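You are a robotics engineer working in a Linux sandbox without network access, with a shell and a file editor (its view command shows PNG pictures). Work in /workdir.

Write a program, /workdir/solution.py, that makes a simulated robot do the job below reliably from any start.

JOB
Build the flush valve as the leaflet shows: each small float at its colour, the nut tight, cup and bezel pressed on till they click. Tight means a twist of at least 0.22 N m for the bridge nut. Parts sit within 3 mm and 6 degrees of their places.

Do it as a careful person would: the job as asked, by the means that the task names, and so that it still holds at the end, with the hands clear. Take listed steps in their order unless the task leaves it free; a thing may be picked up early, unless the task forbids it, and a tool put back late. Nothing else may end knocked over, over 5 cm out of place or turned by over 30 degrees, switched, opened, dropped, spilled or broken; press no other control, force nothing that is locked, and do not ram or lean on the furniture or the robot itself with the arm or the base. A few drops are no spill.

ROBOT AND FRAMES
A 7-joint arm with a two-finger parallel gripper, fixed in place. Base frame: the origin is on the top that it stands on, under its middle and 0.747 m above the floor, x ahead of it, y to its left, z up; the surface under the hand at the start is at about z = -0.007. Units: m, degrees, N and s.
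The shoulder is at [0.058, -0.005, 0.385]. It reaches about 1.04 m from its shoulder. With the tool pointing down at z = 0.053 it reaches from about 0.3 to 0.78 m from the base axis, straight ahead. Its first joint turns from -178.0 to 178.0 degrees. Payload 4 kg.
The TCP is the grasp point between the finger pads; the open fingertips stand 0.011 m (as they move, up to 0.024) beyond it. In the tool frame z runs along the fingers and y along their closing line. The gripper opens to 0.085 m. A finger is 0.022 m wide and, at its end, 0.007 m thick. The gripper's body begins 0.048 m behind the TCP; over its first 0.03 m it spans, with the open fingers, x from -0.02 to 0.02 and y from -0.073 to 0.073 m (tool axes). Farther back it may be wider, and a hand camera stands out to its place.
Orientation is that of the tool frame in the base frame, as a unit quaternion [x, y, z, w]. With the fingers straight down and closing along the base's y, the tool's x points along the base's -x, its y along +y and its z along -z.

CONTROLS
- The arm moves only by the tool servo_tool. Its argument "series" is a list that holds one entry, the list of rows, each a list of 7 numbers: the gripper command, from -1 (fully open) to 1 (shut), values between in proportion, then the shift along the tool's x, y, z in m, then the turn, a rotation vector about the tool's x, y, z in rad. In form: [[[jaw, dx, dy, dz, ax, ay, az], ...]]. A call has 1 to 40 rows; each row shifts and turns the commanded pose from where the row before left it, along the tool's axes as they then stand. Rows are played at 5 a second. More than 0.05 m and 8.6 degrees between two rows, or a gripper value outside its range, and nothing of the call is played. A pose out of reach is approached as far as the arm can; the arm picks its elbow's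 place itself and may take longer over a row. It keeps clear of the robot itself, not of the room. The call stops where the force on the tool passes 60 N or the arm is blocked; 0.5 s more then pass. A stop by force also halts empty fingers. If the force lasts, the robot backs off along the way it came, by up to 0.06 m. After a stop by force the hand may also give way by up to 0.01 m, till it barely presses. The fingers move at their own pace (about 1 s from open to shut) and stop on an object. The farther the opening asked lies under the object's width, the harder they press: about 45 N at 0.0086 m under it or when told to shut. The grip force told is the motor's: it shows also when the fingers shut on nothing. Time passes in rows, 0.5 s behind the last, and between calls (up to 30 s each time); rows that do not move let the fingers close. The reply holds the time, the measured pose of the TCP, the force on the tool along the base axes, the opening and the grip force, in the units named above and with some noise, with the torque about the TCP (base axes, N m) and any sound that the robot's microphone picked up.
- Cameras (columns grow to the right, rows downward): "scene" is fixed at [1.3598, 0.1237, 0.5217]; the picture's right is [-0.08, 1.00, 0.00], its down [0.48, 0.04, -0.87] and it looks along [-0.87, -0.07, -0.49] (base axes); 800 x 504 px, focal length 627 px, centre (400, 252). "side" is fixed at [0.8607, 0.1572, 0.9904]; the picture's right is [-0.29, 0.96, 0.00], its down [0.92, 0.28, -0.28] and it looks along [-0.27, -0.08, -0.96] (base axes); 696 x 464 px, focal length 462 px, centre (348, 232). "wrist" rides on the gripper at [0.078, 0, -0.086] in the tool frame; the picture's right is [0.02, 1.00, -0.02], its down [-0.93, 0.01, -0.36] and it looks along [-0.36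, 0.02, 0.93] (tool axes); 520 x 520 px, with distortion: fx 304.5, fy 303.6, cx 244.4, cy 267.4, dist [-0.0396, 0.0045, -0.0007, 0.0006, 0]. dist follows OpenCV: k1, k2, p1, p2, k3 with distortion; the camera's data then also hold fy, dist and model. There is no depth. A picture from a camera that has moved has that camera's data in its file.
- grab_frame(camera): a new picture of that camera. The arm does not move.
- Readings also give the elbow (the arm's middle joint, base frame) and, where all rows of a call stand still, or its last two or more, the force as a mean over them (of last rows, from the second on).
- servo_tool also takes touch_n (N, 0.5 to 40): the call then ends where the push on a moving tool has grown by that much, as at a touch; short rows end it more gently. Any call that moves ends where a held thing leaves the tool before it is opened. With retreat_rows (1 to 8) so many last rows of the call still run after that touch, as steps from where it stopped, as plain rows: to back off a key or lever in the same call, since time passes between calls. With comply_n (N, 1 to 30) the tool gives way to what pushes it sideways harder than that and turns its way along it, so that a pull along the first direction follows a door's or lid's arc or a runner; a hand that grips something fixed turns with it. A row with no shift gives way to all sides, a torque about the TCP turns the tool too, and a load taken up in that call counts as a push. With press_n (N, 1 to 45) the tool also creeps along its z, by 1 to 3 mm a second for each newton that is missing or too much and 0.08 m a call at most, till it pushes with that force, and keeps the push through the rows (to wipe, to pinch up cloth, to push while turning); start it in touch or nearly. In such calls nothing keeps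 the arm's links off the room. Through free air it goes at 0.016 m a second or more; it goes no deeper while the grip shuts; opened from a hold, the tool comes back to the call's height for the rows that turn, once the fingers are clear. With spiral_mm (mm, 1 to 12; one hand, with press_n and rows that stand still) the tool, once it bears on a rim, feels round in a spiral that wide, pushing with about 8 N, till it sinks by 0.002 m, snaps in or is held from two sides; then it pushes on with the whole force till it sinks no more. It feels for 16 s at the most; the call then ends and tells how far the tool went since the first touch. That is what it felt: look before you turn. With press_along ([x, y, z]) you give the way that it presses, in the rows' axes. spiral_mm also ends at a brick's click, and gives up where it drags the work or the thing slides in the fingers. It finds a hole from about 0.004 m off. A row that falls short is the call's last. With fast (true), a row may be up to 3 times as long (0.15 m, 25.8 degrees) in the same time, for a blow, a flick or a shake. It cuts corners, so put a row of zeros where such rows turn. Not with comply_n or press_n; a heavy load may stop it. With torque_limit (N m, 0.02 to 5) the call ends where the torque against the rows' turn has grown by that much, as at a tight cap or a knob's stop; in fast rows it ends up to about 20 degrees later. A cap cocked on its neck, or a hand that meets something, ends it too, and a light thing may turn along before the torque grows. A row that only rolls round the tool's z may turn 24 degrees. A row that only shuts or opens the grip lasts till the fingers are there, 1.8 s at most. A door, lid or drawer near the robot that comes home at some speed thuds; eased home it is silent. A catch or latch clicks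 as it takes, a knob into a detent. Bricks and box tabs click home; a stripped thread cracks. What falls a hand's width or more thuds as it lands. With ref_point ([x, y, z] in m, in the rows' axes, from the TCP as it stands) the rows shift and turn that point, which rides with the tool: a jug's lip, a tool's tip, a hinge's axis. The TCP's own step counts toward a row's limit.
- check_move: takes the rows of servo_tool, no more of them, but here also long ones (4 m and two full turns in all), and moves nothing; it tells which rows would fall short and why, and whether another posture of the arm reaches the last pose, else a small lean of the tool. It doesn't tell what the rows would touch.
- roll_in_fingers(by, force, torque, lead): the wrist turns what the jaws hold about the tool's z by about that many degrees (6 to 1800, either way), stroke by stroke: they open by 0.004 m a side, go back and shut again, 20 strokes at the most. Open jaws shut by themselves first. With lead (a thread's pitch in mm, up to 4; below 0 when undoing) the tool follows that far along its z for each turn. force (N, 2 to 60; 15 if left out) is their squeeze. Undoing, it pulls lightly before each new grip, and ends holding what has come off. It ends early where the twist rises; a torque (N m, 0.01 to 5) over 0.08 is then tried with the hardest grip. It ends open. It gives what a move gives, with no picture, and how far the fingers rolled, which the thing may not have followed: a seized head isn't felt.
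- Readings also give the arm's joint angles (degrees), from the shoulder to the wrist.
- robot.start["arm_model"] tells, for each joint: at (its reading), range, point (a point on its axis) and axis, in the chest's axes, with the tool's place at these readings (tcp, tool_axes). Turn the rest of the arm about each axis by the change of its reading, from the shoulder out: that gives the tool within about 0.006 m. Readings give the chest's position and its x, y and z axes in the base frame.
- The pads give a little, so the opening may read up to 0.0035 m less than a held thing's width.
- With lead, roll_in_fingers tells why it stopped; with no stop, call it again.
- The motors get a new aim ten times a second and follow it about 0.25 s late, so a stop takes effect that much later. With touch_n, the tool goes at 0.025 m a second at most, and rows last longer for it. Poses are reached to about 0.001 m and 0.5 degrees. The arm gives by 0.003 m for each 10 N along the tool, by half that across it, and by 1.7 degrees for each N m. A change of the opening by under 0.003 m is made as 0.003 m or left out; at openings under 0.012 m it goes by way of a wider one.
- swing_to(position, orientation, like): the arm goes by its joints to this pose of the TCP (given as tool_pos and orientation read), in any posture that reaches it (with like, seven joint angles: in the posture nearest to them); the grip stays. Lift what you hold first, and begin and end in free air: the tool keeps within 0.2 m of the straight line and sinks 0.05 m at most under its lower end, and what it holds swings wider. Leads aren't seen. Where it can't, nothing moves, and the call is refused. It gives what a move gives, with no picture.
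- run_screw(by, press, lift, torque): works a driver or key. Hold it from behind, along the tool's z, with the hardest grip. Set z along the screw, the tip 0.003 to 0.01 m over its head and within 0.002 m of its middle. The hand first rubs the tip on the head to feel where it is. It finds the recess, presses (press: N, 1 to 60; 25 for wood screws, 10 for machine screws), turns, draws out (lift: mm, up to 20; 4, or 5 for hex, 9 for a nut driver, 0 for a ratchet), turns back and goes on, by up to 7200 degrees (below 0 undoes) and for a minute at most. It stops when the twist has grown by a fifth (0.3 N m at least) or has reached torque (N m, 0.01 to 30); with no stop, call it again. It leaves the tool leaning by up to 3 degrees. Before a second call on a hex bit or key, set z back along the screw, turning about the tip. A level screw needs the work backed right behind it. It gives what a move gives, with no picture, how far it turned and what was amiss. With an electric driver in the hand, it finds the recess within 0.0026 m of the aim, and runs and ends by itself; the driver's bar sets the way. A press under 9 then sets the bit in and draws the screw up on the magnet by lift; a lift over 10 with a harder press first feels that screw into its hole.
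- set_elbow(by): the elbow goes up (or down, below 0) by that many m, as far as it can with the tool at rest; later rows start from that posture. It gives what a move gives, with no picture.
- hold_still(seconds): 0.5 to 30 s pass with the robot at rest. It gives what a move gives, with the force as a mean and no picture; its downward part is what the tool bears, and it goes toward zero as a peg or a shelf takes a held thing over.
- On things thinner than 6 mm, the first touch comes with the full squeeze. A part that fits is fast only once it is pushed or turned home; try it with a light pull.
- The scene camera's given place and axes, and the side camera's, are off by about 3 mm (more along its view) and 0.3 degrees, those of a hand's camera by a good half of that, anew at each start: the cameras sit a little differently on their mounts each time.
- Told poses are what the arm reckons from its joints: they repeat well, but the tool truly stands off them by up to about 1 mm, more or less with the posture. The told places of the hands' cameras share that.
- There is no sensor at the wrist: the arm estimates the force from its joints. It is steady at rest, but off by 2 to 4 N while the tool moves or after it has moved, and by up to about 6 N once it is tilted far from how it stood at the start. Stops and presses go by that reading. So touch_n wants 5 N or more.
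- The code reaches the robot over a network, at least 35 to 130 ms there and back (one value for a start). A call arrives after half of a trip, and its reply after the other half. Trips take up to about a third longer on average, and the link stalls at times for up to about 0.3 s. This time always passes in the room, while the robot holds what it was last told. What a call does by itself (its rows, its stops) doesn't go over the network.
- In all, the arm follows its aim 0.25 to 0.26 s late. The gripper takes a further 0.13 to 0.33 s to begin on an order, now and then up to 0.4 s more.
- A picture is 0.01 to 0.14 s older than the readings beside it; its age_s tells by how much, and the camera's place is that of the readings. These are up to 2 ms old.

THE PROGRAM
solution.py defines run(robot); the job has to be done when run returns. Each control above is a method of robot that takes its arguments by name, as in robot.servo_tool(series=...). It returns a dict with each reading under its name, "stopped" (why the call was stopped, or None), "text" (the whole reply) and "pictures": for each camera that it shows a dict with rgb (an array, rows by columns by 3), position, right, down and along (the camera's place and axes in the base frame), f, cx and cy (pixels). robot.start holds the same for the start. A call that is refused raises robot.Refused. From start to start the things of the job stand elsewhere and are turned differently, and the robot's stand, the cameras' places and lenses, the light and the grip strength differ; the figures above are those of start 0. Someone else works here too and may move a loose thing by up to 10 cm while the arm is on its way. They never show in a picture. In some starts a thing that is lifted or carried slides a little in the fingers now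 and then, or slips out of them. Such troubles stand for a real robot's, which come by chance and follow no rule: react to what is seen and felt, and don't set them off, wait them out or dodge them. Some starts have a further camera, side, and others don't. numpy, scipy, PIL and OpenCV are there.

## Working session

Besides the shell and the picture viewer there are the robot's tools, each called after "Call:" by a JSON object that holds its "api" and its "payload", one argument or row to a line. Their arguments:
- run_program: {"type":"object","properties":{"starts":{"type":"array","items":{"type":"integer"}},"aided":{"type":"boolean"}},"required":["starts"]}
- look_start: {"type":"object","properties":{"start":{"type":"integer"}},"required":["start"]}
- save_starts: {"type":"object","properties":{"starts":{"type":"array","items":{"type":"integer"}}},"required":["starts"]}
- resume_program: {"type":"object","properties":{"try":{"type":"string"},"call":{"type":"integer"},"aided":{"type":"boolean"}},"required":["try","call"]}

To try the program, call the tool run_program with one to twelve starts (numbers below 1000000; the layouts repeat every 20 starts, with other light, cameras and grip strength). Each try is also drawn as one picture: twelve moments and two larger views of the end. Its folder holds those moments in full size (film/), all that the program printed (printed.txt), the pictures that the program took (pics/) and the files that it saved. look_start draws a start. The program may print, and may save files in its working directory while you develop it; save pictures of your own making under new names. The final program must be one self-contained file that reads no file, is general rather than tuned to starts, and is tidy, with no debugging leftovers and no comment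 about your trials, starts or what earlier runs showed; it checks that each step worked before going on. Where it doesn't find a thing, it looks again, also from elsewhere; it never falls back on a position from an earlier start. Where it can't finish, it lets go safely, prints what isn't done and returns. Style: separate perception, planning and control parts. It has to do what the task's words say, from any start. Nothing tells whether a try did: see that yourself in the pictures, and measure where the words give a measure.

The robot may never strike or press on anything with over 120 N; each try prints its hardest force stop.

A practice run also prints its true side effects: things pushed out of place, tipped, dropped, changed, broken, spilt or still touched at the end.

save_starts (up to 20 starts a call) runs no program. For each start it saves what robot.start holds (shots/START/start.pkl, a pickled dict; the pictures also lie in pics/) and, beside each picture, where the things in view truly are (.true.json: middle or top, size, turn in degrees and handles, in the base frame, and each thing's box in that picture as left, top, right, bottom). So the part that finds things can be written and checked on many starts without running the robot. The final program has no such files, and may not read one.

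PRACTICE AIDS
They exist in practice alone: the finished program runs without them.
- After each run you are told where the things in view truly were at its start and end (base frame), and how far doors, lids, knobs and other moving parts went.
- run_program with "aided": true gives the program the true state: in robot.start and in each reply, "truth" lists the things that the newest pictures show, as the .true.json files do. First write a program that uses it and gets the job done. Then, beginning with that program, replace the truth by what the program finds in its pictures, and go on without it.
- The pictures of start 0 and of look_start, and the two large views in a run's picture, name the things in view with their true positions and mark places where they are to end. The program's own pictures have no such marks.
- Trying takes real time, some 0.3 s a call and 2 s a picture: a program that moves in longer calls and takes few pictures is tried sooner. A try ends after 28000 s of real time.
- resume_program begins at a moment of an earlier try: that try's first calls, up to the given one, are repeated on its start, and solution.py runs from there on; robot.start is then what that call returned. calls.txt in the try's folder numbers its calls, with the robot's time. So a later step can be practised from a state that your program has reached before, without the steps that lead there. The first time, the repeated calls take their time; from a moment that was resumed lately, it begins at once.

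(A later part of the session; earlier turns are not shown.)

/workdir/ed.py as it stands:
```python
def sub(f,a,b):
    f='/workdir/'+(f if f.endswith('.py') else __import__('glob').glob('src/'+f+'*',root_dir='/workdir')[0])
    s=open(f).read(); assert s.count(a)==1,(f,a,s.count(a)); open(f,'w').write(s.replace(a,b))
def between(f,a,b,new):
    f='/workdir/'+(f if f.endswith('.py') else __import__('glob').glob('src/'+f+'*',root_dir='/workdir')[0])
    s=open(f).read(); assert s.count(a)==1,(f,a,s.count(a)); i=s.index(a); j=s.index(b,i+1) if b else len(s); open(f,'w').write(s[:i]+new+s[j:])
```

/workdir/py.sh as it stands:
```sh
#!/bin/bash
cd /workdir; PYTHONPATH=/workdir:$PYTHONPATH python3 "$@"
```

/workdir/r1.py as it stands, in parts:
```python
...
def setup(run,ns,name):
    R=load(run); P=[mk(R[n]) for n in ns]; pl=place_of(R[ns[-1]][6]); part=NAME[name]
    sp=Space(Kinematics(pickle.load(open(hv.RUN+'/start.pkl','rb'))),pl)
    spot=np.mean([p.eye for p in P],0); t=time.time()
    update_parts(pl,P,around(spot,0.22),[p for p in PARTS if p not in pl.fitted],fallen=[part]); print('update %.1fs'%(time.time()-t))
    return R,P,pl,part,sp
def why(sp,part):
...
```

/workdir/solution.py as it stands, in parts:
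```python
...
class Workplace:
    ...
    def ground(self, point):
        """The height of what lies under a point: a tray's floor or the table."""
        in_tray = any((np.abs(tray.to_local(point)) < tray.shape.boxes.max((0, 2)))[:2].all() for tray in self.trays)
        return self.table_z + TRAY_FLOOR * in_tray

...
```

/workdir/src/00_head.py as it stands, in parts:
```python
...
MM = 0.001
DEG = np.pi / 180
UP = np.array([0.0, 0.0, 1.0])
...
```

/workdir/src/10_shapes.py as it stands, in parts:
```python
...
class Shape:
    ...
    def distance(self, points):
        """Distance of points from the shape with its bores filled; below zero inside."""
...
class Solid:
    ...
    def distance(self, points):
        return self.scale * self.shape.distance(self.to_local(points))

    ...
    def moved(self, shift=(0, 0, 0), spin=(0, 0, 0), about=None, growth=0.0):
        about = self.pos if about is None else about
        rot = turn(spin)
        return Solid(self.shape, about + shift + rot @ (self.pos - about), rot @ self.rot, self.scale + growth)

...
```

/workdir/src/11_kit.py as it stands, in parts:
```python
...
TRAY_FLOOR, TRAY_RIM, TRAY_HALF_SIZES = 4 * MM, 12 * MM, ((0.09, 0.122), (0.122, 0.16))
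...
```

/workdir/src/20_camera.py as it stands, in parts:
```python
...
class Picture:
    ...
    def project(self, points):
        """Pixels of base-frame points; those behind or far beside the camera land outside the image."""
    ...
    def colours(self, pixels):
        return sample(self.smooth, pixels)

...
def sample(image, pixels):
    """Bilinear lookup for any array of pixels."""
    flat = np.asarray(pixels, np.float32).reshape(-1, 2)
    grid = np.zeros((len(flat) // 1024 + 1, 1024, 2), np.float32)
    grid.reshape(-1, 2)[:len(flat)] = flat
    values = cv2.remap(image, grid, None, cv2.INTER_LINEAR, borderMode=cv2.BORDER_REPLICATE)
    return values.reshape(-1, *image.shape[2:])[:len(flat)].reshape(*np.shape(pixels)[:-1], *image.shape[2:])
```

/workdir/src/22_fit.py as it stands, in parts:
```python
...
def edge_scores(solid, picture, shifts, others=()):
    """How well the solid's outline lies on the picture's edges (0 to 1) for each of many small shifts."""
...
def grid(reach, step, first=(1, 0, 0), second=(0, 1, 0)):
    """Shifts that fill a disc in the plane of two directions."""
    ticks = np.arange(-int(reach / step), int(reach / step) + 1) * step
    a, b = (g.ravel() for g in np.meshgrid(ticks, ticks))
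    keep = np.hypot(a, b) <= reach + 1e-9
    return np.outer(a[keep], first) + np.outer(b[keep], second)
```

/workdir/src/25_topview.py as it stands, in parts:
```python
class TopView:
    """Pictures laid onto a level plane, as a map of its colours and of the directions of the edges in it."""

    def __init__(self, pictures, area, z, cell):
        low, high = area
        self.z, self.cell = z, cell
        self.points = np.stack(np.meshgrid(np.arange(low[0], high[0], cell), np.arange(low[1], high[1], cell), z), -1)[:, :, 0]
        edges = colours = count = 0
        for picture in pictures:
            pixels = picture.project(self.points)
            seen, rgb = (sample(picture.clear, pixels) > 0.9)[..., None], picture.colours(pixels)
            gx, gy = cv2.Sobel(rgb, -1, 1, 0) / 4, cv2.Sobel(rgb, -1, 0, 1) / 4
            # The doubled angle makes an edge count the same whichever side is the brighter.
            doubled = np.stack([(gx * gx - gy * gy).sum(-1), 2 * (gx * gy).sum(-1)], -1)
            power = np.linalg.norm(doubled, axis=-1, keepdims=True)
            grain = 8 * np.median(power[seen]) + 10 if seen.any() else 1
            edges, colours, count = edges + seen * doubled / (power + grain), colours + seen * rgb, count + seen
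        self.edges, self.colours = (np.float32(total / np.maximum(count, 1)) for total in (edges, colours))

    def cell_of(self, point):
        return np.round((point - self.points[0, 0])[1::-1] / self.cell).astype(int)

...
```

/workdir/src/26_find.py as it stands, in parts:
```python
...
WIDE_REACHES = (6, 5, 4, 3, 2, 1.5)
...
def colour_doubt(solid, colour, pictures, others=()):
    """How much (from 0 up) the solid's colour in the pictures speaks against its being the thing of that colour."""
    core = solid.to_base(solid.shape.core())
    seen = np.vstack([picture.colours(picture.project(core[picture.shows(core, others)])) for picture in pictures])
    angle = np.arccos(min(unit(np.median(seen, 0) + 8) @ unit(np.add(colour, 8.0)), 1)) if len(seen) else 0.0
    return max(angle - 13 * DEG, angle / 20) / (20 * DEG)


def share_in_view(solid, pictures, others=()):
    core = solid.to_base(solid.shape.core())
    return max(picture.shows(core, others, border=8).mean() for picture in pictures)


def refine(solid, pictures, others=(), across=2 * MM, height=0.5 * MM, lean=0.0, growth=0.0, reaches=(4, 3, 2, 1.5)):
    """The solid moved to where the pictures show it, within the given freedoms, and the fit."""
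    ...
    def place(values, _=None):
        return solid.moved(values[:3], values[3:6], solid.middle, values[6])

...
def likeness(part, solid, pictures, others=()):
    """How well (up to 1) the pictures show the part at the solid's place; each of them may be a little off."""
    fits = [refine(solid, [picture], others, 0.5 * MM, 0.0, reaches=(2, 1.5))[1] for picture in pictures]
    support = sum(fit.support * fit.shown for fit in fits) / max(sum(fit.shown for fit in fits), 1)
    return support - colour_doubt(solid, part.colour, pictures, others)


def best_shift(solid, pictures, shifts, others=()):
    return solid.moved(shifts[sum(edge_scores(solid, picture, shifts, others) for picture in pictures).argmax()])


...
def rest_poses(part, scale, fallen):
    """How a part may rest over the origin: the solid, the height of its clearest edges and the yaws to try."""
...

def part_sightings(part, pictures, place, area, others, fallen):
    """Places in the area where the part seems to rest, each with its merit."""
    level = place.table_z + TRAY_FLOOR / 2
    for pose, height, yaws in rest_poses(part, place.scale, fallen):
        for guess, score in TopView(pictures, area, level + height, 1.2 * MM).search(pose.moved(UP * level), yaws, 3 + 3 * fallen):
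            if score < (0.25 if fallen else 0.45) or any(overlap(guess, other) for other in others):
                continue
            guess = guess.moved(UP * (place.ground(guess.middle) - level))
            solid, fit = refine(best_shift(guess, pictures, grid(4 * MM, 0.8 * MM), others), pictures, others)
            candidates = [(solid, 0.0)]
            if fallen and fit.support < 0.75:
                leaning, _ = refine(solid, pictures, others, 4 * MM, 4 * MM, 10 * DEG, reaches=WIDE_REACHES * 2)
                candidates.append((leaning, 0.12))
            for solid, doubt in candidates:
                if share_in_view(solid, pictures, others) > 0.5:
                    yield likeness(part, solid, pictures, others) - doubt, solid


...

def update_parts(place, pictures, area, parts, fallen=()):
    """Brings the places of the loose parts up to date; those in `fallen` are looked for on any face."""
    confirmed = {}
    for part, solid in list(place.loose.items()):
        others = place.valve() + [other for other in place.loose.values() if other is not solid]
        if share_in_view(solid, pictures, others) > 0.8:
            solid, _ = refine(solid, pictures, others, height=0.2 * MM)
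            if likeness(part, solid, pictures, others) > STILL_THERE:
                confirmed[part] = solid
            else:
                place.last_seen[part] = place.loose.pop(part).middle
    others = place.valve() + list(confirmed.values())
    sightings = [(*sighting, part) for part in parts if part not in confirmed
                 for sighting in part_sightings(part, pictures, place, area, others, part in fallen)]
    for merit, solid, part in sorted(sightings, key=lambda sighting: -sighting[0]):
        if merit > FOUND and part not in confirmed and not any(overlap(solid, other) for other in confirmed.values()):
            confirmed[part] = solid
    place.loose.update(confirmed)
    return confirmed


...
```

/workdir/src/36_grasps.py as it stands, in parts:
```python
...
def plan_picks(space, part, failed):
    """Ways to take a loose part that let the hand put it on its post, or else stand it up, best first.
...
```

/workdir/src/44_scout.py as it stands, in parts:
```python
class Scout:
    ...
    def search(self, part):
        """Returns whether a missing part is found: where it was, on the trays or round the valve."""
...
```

```bash
cd /workdir && grep -n "\.colours\b" src/*.py | grep -v "picture.colours\|self.colours(" ; cat > /tmp/e.py <<'EOF'
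from ed import *
between('26','def part_sightings','def update_parts','''def propped(guess, pictures, others):
    """Places near a guess where the part may lean or lie on something."""
    shifts, starts = grid(7 * MM, MM), []
    for spin, lift in product(grid(30 * DEG, 15 * DEG), (0, 8 * MM)):
        solid = guess.moved(spin=spin, about=guess.middle)
        solid = solid.moved(UP * (solid.highest - guess.highest + lift))
        scores = sum(edge_scores(solid, picture, shifts) for picture in pictures)
        starts.append((scores.max(), solid.moved(shifts[scores.argmax()])))
    starts.sort(key=lambda start: -start[0])
    return [refine(solid, pictures, others, 3 * MM, 4 * MM, 8 * DEG, reaches=WIDE_REACHES)[0] for _, solid in starts[:3]]


def part_sightings(part, pictures, place, area, others, fallen):
    """Places in the area where the part seems to rest, each with its merit."""
    level = place.table_z + TRAY_FLOOR / 2
    count, least_score = (8, 0.2) if fallen else (3, 0.45)
    for pose, height, yaws in rest_poses(part, place.scale, fallen):
        view = TopView(pictures, area, level + height, 1.2 * MM)
        for guess, score in view.search(pose.moved(UP * level), yaws, count):
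            guess = guess.moved(UP * (place.ground(guess.middle) - level))
            if score < least_score or colour_doubt(guess, part.colour, pictures) > 0.4:
                continue
            if any(overlap(guess.moved(UP * fallen * 10 * MM), other) for other in others):
                continue
            solid, fit = refine(best_shift(guess, pictures, grid(4 * MM, 0.8 * MM), others), pictures, others)
            leaning = propped(guess, pictures, others) if fallen and fit.support < 0.75 else []
            for each in (solid, *leaning):
                if share_in_view(each, pictures, others) > 0.5:
                    yield likeness(part, each, pictures, others) - 0.08 * (each is not solid), each


def overlap(solid, other):
    """Whether two things can't both be where they are said to be."""
    return other.distance(np.linspace(solid.pos, solid.top, 7)[1:-1]).min() < 1.5 * MM


''')
between('25','        edges = colours = count = 0','    def cell_of','''        edges = count = 0
        for picture in pictures:
            pixels = picture.project(self.points)
            seen, rgb = (sample(picture.clear, pixels) > 0.9)[..., None], picture.colours(pixels)
            gx, gy = cv2.Sobel(rgb, -1, 1, 0) / 4, cv2.Sobel(rgb, -1, 0, 1) / 4
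            # The doubled angle makes an edge count the same whichever side is the brighter.
            doubled = np.stack([(gx * gx - gy * gy).sum(-1), 2 * (gx * gy).sum(-1)], -1)
            power = np.linalg.norm(doubled, axis=-1, keepdims=True)
            grain = 8 * np.median(power[seen]) + 10 if seen.any() else 1
            edges, count = edges + seen * doubled / (power + grain), count + seen
        self.edges = np.float32(edges / np.maximum(count, 1))

''')
sub('25','as a map of its colours and of the directions of the edges in it.','as a map of the directions of the edges in it.')
EOF
./py.sh /tmp/e.py; cat > r2.py <<'EOF'
from r1 import *
G=update_parts.__globals__; _ps=G['part_sightings']
def ps(part,*a):
    r=list(_ps(part,*a))
    if a[-1]: print('  ',[('%.2f'%m,(s.middle/MM).round(),round(s.lean/DEG)) for m,s in sorted(r,key=lambda x:-x[0])[:5]],len(r))
    return r
G['part_sightings']=ps
def case(run,ns,name,w=False):
    R,P,pl,part,sp=setup(run,ns,name); t=R[ns[-1]][4][name]; print(run,name,'true',np.array(t['centre'])/MM,t['tilt'], 'picks',part in pl.loose and len(plan_picks(sp,part,[])))
    if w: why(sp,part)
    return R,P,pl,part,sp
if __name__=='__main__':
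    case('034_start49',[92,94],'valve piston')
    case('027_start7',[2,4],'valve seal'); case('027_start7',[6,8],'valve seal')
    case('034_start51',[132,134],'valve piston'); case('034_start50',[282,284],'long float stop'); case('034_start52',[208,210],'short float stop'); case('034_start52',[102,104],'valve piston')
EOF
./py.sh r2.py
```

```text
src/25_topview.py:20:        self.edges, self.colours = (np.float32(total / np.maximum(count, 1)) for total in (edges, colours))
   [('0.79', array([263., 305.,  17.]), 14), ('0.79', array([263., 305.,  17.]), 14), ('0.78', array([263., 305.,  17.]), 14), ('0.60', array([263., 305.,  17.]), 166), ('0.42', array([264., 309.,   9.]), 0)] 93
update 22.3s
034_start49 valve piston true [264. 306.  16.] 15 picks 612
   [('0.76', array([405., 223.,   8.]), 22), ('0.76', array([405., 223.,   8.]), 22), ('0.76', array([405., 223.,   8.]), 22), ('0.54', array([405., 223.,   7.]), 157), ('0.51', array([406., 225.,   0.]), 180)] 48
update 10.3s
027_start7 valve seal true [405. 225.   6.] 23 picks 4
   [('0.83', array([405., 223.,  11.]), 22), ('0.83', array([405., 223.,  11.]), 22), ('0.83', array([405., 223.,  11.]), 22), ('0.65', array([405., 223.,  10.]), 156), ('0.64', array([405., 223.,  10.]), 156)] 24
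update 7.5s
027_start7 valve seal true [405. 225.   6.] 23 picks 2
   [('0.82', array([ 793., -143.,   22.]), 105), ('0.82', array([ 793., -143.,   22.]), 104), ('0.81', array([ 793., -143.,   22.]), 105), ('0.56', array([ 793., -145.,   25.]), 90), ('0.48', array([ 796., -269.,   34.]), 107)] 47
update 13.9s
034_start51 valve piston true [ 793. -143.   23.] 104 picks 0
   [('0.91', array([469., 516.,  17.]), 105), ('0.91', array([469., 516.,  17.]), 104), ('0.91', array([469., 516.,  17.]), 104), ('0.64', array([468., 516.,  11.]), 90), ('0.49', array([299., 657.,  18.]), 90)] 48
update 10.0s
034_start50 long float stop true [483. 578.  27.] 0 picks 0
   [('0.86', array([814., -61.,   9.]), 90), ('0.50', array([813., -61.,  10.]), 31), ('0.49', array([813., -61.,  10.]), 31), ('0.49', array([814., -61.,  10.]), 25), ('0.49', array([814., -61.,  10.]), 25)] 9
update 4.0s
034_start52 short float stop true [814. -61.   9.] 90 picks 20
   [('0.81', array([729., -52.,  19.]), 13), ('0.80', array([729., -52.,  19.]), 13), ('0.80', array([729., -52.,  19.]), 13), ('0.60', array([ 796., -252.,   38.]), 68), ('0.59', array([ 824., -223.,   30.]), 68)] 77
update 17.0s
034_start52 valve piston true [729. -53.  19.] 14 picks 266
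```

```bash
cd /workdir && ls && wc -l src/* && cat b.sh && cat src/00_head.py src/11_kit.py
```

```text
b.sh
c1.py
c2.py
c3.py
c4.py
c5.py
c6.py
cache
d1.py
d2.py
d3.py
d4.py
d5.py
data.py
dbg.py
dv.py
e1.py
e2.py
e3.py
e4.py
e5.py
e6.py
ed.py
g1.py
g2.py
g3.py
g4.py
g5.py
g6.py
g7.py
h0.py
h1.py
h2.py
hl.py
hv.py
l1.py
l2.py
l3.py
lg.sh
log.txt
mont.py
mp.py
new
p1.py
p2.py
pics
pv.py
py.sh
r1.py
r2.py
rs.py
runs
shots
sm.sh
solution.py
src
start0
tl.py
truthplace.py
v
xdrop.py
xhold.py
xlib.py
xn.py
xt.py
z1.py
    57 src/00_head.py
   166 src/10_shapes.py
    77 src/11_kit.py
    36 src/12_hand.py
    59 src/14_place.py
    80 src/20_camera.py
   101 src/22_fit.py
    56 src/24_mount.py
    60 src/25_topview.py
   243 src/26_find.py
    55 src/28_hold.py
    95 src/30_kinematics.py
   146 src/32_space.py
    17 src/34_views.py
   214 src/36_grasps.py
    75 src/40_arm.py
   138 src/42_pilot.py
   139 src/44_scout.py
   261 src/46_fitter.py
  2075 total
#!/bin/bash
cd /workdir; cat src/*.py "$@" > solution.py; python3 -m pyflakes solution.py 2>/dev/null; python3 -c "exec(open('solution.py').read())"; wc -l solution.py
"""Builds the flush valve from its loose parts, in the leaflet's order.

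The file has four parts:
  models      the shapes of the kit and of the hand
  perception  finds and measures those shapes in pictures
  planning    chooses grasps, views and arm postures that are clear of everything
  control     moves the arm and runs the steps, checking each before the next

Lengths are in metres and angles in radians, unless a name says otherwise.
"""
import copy
from contextlib import suppress
from dataclasses import dataclass, field, replace
from functools import cached_property
from itertools import islice, product
from types import SimpleNamespace

import cv2
import numpy as np
from scipy.spatial import cKDTree
from scipy.spatial.transform import Rotation

MM = 0.001
DEG = np.pi / 180
UP = np.array([0.0, 0.0, 1.0])
FLAT = np.array([1.0, 1.0, 0.0])
PIXEL_SHIFT = 0.5


def turn(vector):
    """Rotation matrix of a rotation vector."""
    return cv2.Rodrigues(np.asarray(vector, float))[0]


def turns_about(axis, angles):
    cross = np.cross(np.eye(3), axis)
    return np.eye(3) + np.sin(angles)[:, None, None] * cross + (1 - np.cos(angles))[:, None, None] * (cross @ cross)


def turn_vector(matrix):
    return Rotation.from_matrix(matrix).as_rotvec()


def unit(vectors):
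    return vectors / np.maximum(np.linalg.norm(vectors, axis=-1, keepdims=True), 1e-12)


def wrap(angle):
    return (angle + np.pi) % (2 * np.pi) - np.pi


def bearing(vector):
    return float(np.arctan2(vector[1], vector[0]))


def level_distance(a, b):
    return float(np.hypot(a[0] - b[0], a[1] - b[1]))


@dataclass(eq=False)
class Part:
    """A part of the kit. Its sizes are millimetres at the kit's nominal size.

    post: what it goes onto, the tube or the rod at a colour mark. entry and seat: the height of its underside
    over the body's where it first meets the valve, and where it ends. width and grip_height: how wide it is
    where the pads take it, and how far down on it they reach. best_tilt: the hand's tilt that suits it best.
    run: how far over its seat it rests until it is screwed or pressed home.
    """
    name: str
    shape: Shape
    colour: tuple
    post: str
    entry: float
    seat: float
    width: float
    grip_height: float
    best_tilt: float = 30 * DEG
    fastening: str = "loose"
    run: float = 0.0
    is_soft: bool = False

    @property
    def is_round(self):
        return not len(self.shape.boxes)

    @property
    def fits_either_way_up(self):
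        return len(self.shape.tubes) < 2


def turned(*tubes, **further):
    return Shape(tubes=[(0, 0, *tube) for tube in tubes], **further)


ROD_OFFSET, ROD_TOP, SHOULDER_TOP, NECK_TOP, CUP_TOP, RING_TOP = 50, 140, 122, 168, 186, 199
NUT_PITCH, TIGHT_TORQUE = 1.5, 0.22
BODY = Shape(
    tubes=[(0, 0, 0, 30.9, 16, 31.7), (0, 0, 0, 12.9, 31.7, SHOULDER_TOP, 0.01), (0, 0, 0, 10, SHOULDER_TOP, 165, 0.01),
           (-ROD_OFFSET, 0, 0, 2.9, 33, 135, 0.01), (ROD_OFFSET, 0, 0, 2.9, 33, 135, 0.01)],
    boxes=[(-78, 78, -58.2, 58.2, 0.8, 16, 5), (-61.4, 61.4, -11.5, 11.5, 16, 33, 2.5)],
    circles=[(0, 0, NECK_TOP, 8.7), (-ROD_OFFSET, 0, 139.8, 1.9), (ROD_OFFSET, 0, 139.8, 1.9)])
PLATE, PLATE_COLOUR = Shape(boxes=[(-78, 78, -58, 58, 0, 12)]), (88, 118, 148)
BRIDGE = Shape(boxes=[(-62, 62, -19, 19, 0, 9)], circles=[(0, 0, 9, 10.7), (-50, 0, 9, 3.7), (50, 0, 9, 3.7)])
PARTS = [
    Part("valve seal", turned((13.9, 27.8, 0, 3.4), (13.9, 17.6, 3.4, 12.5)), (150, 66, 54), "tube", NECK_TOP, 32, 36, 4.6,
         38 * DEG, is_soft=True),
    Part("valve piston", turned((13.7, 27, 0, 4.7), (13.7, 21.8, 4.7, 25.6)), (140, 153, 156), "tube", NECK_TOP, 45, 44, 8),
    Part("main float", turned((13.7, 25.8, 0, 39.4)), (68, 120, 190), "tube", NECK_TOP, 71, 52, 16),
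    Part("short float stop", turned((3.5, 8, 0, 19.2)), (210, 210, 192), "orange", ROD_TOP, 32, 16, 5),
    Part("long float stop", turned((3.5, 8, 0, 45.6)), (210, 210, 192), "green", ROD_TOP, 32, 16, 20),
    Part("full flush float", turned((3.5, 14.9, 0, 27.4)), (212, 133, 60), "orange", ROD_TOP, 52, 30, 8),
    Part("half flush float", turned((3.5, 14.9, 0, 27.4)), (84, 153, 98), "green", ROD_TOP, 78, 30, 8),
    Part("valve bridge", BRIDGE, (230, 236, 237), "tube", NECK_TOP, SHOULDER_TOP, 38, 2.5, 0),
    Part("bridge nut", turned((10.5, 20, 0, 13.2)), (228, 211, 83), "tube", NECK_TOP, 131, 40, 3, 0, "screwed", 5),
    Part("button cup", turned((0, 21.2, 0, 15.3), (21.15, 24.05, 15.3, 29)), (192, 197, 193), "tube", NECK_TOP, 156.5, 48, 13,
         fastening="pressed", run=2),
    Part("ring button", turned((9.55, 20.1, 0, 25)), (88, 93, 86), "tube", CUP_TOP, 173, 40.4, 15),
    Part("centre button", turned((0, 8.7, 0, 34)), (65, 153, 154), "tube", RING_TOP, 173, 17.5, 21),
    Part("button bezel", turned((24.5, 28, 0, 13), (21.3, 27.8, 13, 14.9)), (215, 195, 100), "tube", CUP_TOP, 176, 57, 3,
         fastening="pressed", run=2),
]
SEAL, CUP, RING_BUTTON, CENTRE_BUTTON, BEZEL = PARTS[0], *PARTS[-4:]
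# The parts that go into or over another part rather than onto the body.
GUIDES = {RING_BUTTON: CUP, CENTRE_BUTTON: RING_BUTTON, BEZEL: CUP}
LEAFLET = Shape(boxes=[(-210, 210, 0, 297, -1, 0), (-190, 190, 0, 210, -140, 0)])
LEAFLET_SLOPE = 62 * DEG
ROBOT_STAND = Shape(boxes=[(-130, 130, -130, 210, 0, 100)], tubes=[(60, 0, 0, 50, 100, 430), (-30, 160, 0, 32, 100, 900)])
TRAY_FLOOR, TRAY_RIM, TRAY_HALF_SIZES = 4 * MM, 12 * MM, ((0.09, 0.122), (0.122, 0.16))


def tray_rim(half_width, half_length):
    """The four walls of a tray."""
    x, y, top = half_width / MM, half_length / MM, TRAY_RIM / MM
    return Shape(boxes=[(-x, x, -y, 5 - y, 0, top), (-x, x, y - 5, y, 0, top), (-x, 5 - x, -y, y, 0, top), (x - 5, x, -y, y, 0, top)])
```

```bash
cd /workdir && cat src/46_fitter.py
```

```text
class Fitter:
    """Takes the parts and fits them to the valve."""

    ATTEMPTS = 10
    # Where a part is tried next (mm off its aim) each time that it meets an edge instead of going on.
    PROBES = [(0, 0, 0)] * 2 + [(radius * np.cos(angle), radius * np.sin(angle), 0)
                                for radius in (0.8, 1.5) for angle in np.array([0, 180, 60, 240, 120, 300]) * DEG]

    def __init__(self, pilot, scout):
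        self.pilot, self.scout, self.arm, self.place, self.space = pilot, scout, pilot.arm, pilot.place, pilot.space
        self.taken_from, self.failed_grasps = None, []

    def fit(self, part):
        """Fits one part. After a mishap it goes on from whatever state that left the part in."""
        self.failed_grasps, self.arm.clicked = [], False
        for attempt in range(1, self.ATTEMPTS + 1):
            try:
                solid = self.scout.inspect(part, []) if part in self.place.fitted else self.bring(part)
                if not is_seated(solid, self.place.seat(part), part.run):
                    self.push_down(part, solid)
                if part.fastening != "loose":
                    self.fasten(part)
                return
            except StepFailed as failure:
                if attempt == self.ATTEMPTS:
                    raise
                print(f"{part.name}: {failure}; trying again")

    def bring(self, part):
        """Takes the part to its post, and returns it as it sits there."""
        if self.pilot.hold is None:
            if part not in self.place.loose and not self.scout.search(part):
                self.place.fitted.append(part)
                return self.scout.inspect(part, [])
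            self.pick(part)
        self.put(part)
        return self.withdraw(part)

    def pick(self, part):
        pilot, place, arm = self.pilot, self.place, self.arm
        reach = self.go_over(part)
        arm.grip(jaw_opening(part, reach.grasp, reach.gap))
        solid, pictures = place.loose[part], []
        low = reach.path[-1] + UP * (solid.highest + 0.03 - reach.path[-1][2])
        for spot, distance in ((None, 0.14), (low, 0.09)):
            if spot is not None:
                pilot.move(spot)
            pictures.append(self.scout.look_round(solid.middle, distance))
            if part not in place.loose or level_distance(place.loose[part].middle, solid.middle) > 5 * MM:
                raise StepFailed("it is no longer where it was")
            if not pick_is_clear(self.space, part, reach):
                raise StepFailed("something is in the way of the fingers")
        solid, _ = refine(place.loose[part], pictures, place.valve())
        pos, rot = nearest_tool_pose(part, reach.grasp, solid, reach.rot)
        (pilot.settle if reach.gap < PICK_GAP else pilot.move)(pos * FLAT + low * UP, rot)
        self.failed_grasps.append(rot)
        if not pilot.feel(pos, 4 * MM, 9):
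            pilot.rise_to(low[2])
            raise StepFailed("the fingers met something")
        self.close_on(part, reach.grasp.carried_by(pos, rot), reach.grasp)
        self.failed_grasps.pop()
        if not place.is_on_valve(solid):
            self.taken_from = solid.middle
        pilot.rise_to(max(pos[2] + HOVER, place.valve_top() + 0.05 if place.is_on_valve(solid) else 0), 0.015)
        pilot.look()

    def go_over(self, part):
        """Takes the hand over a loose part. One that there is no way to is forgotten, to be looked for afresh."""
        try:
            picks = plan_picks(self.space, part, self.failed_grasps)
            if not picks:
                self.drag_clear(part)
                picks = plan_picks(self.space, part, self.failed_grasps)
            return self.pilot.travel(picks)
        except NoWay:
            self.place.last_seen[part] = self.place.loose.pop(part).middle
            raise

    def drag_clear(self, part):
        pilot, solid = self.pilot, self.place.loose[part]
        above, hooked, end = pilot.travel(plan_drags(self.space, part)).path
        self.arm.grip(0)
        if pilot.feel(hooked, 5 * MM) and pilot.feel(end, 2 * MM):
            self.place.loose[part] = solid.moved(end - hooked)
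        pilot.rise_to(above[2])

    def close_on(self, part, solid, grasp):
        pilot, arm, width = self.pilot, self.arm, jaw_opening(part, grasp)
        arm.grip(width - (3 if part.is_soft else 9) * MM)
        picture = pilot.look()
        closing = picture.hand.rot[:, 1]
        solid, fit = refine(solid.moved(closing * ((picture.hand.pos - solid.middle) @ closing)), [picture], across=MM, height=0.0)
        if not -5.5 * MM < arm.opening - width < 3 * MM or fit.support - colour_doubt(solid, part.colour, [picture]) < 0.2:
            arm.grip(jaw_opening(part, grasp, PICK_GAP))
            pilot.rise_to(arm.pos[2] + HOVER)
            raise StepFailed("the fingers did not close on it")
        pilot.hold = Hold(part, solid, picture)
        del self.place.loose[part]

    def put(self, part):
        pilot, place, arm = self.pilot, self.place, self.arm
        try:
            reach, pictures = pilot.travel(plan_placings(self.space, part, pilot.hold.solid)), []
        except NoWay:
            self.set_down()
            raise StepFailed("it has to be taken another way") from None
        for spot in reach.path[:2]:
            pilot.move(spot)
            pictures.append(self.scout.expect_body())
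            pilot.hold.trim(pictures[-1])
        with suppress(PartLost):
            if not self.insert(part, pictures, reach.grasp.carried_by(reach.path[-1], reach.rot).pos[2]):
                pilot.rise_to(reach.path[0][2])
                self.set_down()
                raise StepFailed("it would not go on")
        pilot.hold = None
        place.fitted.append(part)
        arm.grip(jaw_opening(part, reach.grasp, RELEASE_GAP))

    def withdraw(self, part):
        """Takes the empty hand up off the valve, and returns the part as it sits there."""
        pilot, pictures = self.pilot, []
        pilot.rise_to(self.place.valve_top() + 0.05, 0.015)
        self.arm.grip(FULL_OPENING)
        for spot in sighting_spots(self.arm.aim_pos, self.arm.aim_rot):
            pilot.move(spot)
            pictures.append(pilot.look())
        return self.scout.inspect(part, pictures)

    def aim(self, part, pictures):
        """The part's seat, by the pictures of the valve and of the part that is to guide it."""
        place = self.place
        body, _ = measure_body(place, pictures)
        place.move_body(body)
        seat = place.with_body(body).seat(part)
        if part in GUIDES:
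            others = [place.seat(other) for other in place.fitted if other is not GUIDES[part]]
            guide, fit = refine(place.with_body(body).seat(GUIDES[part]), pictures, others, across=MM)
            if fit.support > STILL_THERE:
                seat = seat.moved((guide.pos - seat.pos) * FLAT)
        return seat

    def insert(self, part, pictures, lowest):
        """Lowers the held part along its post until its underside is at `lowest`. Returns whether it went on."""
        pilot, place, arm = self.pilot, self.place, self.arm
        edge = entry = place.seat(part, part.entry).pos[2]
        bears = lowest < place.seat(part).pos[2] + 0.5 * MM
        lowest += part.run * MM

        def tool_at(seat, z, offset=0):
            return nearest_tool_pose(part, pilot.hold.solid, seat.moved(offset + UP * (z - seat.pos[2])), arm.aim_rot)

        pos, rot = tool_at(self.aim(part, pictures), edge + 5 * MM)
        pilot.move(pos * FLAT + arm.aim_pos * UP, rot)
        if not pilot.feel(pos, 4 * MM):
            return False
        axis = pilot.hold.solid.axis
        for count, probe in enumerate(self.PROBES):
            seat = self.aim(part, pictures + [pilot.look()])
            if pilot.hold.solid.axis @ axis < np.cos(10 * DEG):
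                break
            on_post = edge < entry - 3 * MM
            pilot.settle(*tool_at(seat, edge + 1.5 * MM, np.array(probe) * MM), sway=0 if on_post else 4 * MM)
            foot = arm.aim_pos - UP * pilot.hold.solid.carried_by(arm.aim_pos, arm.aim_rot).pos[2]
            if pilot.feel(foot + UP * (edge - 3 * MM), 0.8 * MM, 6):
                pilot.feel(foot + UP * (lowest - 3 * MM * bears), 3 * MM)
            edge = pilot.held().pos[2]
            slides_home = part.fastening == "loose" and edge < entry - 12 * MM and count > 3
            if edge < lowest + 3 * MM or slides_home:
                return True
            pilot.rise_to(arm.pos[2] + 3 * MM)
        return False

    def approach(self, opening, reaches):
        """Brings the empty hand over the valve, and returns the place that it is to go down to."""
        reach = self.pilot.travel(reaches)
        self.scout.expect_body()
        self.arm.grip(opening)
        return reach.path[-1]

    def push_down(self, part, solid):
        """Frees a part that has caught on its post, so that it slides home."""
        pos = self.approach(*plan_pushes(self.space, part, solid))
        self.pilot.feel(pos - 15 * MM * UP, 2 * MM, 12)
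        if not is_seated(self.withdraw(part), self.place.seat(part), part.run):
            raise StepFailed("it is stuck on its post")

    def fasten(self, part):
        """Screws or presses a part home."""
        pos = self.approach(*plan_fastenings(self.space, part))
        try:
            (self.tighten if part.fastening == "screwed" else self.press)(pos)
        finally:
            solid = self.withdraw(part)
        if not is_seated(solid, self.place.seat(part), 0):
            raise StepFailed("it is still above its seat")

    def tighten(self, pos):
        """Takes the fingers down round the nut, runs it down its thread and tightens it.

        The valve stands loose, so only short turns are made with a twist that might take it along.
        """
        if not self.pilot.feel(pos, 3 * MM):
            raise StepFailed("the fingers met something")
        for degrees, torque in ((720, 0.7 * TIGHT_TORQUE), (12, 1.25 * TIGHT_TORQUE)):
            if not any(self.twist(degrees, torque) for _ in range(3)):
                raise StepFailed("it did not get tight")
        self.twist(6, 1.7 * TIGHT_TORQUE)

    def twist(self, degrees, torque):
        """Turns the nut on. Returns whether the twist reached the torque."""
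        stop = self.arm.call("roll_in_fingers", by=degrees, force=20, torque=torque, lead=NUT_PITCH)["stopped"]
        if stop and "twist" not in stop:
            raise StepFailed(f"the turning was stopped ({stop})")
        return "torque asked for" in (stop or "")

    def press(self, pos):
        """Presses on the part's rim with both fingertips, harder and harder, until it clicks."""
        arm = self.arm
        self.pilot.feel(pos - 6 * MM * UP, 2 * MM)
        for force in (15, 25, 35, 45):
            arm.play([[0] * 6] * 10, press_n=force)
            if arm.clicked:
                return
        for _ in range(4):
            if not arm.clicked and arm.force[2] < 52:
                arm.play([[0, 0, 0.7 * MM, 0, 0, 0], [0] * 6])
        if not arm.clicked:
            raise StepFailed("it did not click")

    def set_down(self):
        """Stands the held part on a free spot near where it was taken from."""
        pilot, part, grasp = self.pilot, self.pilot.hold.part, self.pilot.hold.solid
        reach = pilot.travel(plan_set_downs(self.space, part, grasp, self.taken_from))
        pilot.move(reach.path[-2])
        pilot.feel(reach.path[-1] - 3 * MM * UP, 2 * MM)
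        self.place.last_seen[part], pilot.hold = pilot.held().middle, None
        self.arm.grip(jaw_opening(part, grasp, PICK_GAP))
        pilot.rise_to(reach.path[0][2], 0.015)


def run(robot):
    pilot = Pilot(robot)
    scout = Scout(pilot)
    fitter = Fitter(pilot, scout)
    to_do = list(PARTS)
    try:
        scout.survey()
        while to_do:
            fitter.fit(to_do[0])
            to_do.pop(0)
        print("The flush valve is built.")
    except (StepFailed, robot.Refused) as failure:
        print(f"Stopped: {failure}. Not done: {', '.join(part.name for part in to_do)}.")
    with suppress(StepFailed, robot.Refused):
        if pilot.hold:
            fitter.set_down()
    with suppress(StepFailed, robot.Refused):
        pilot.go_clear()
```

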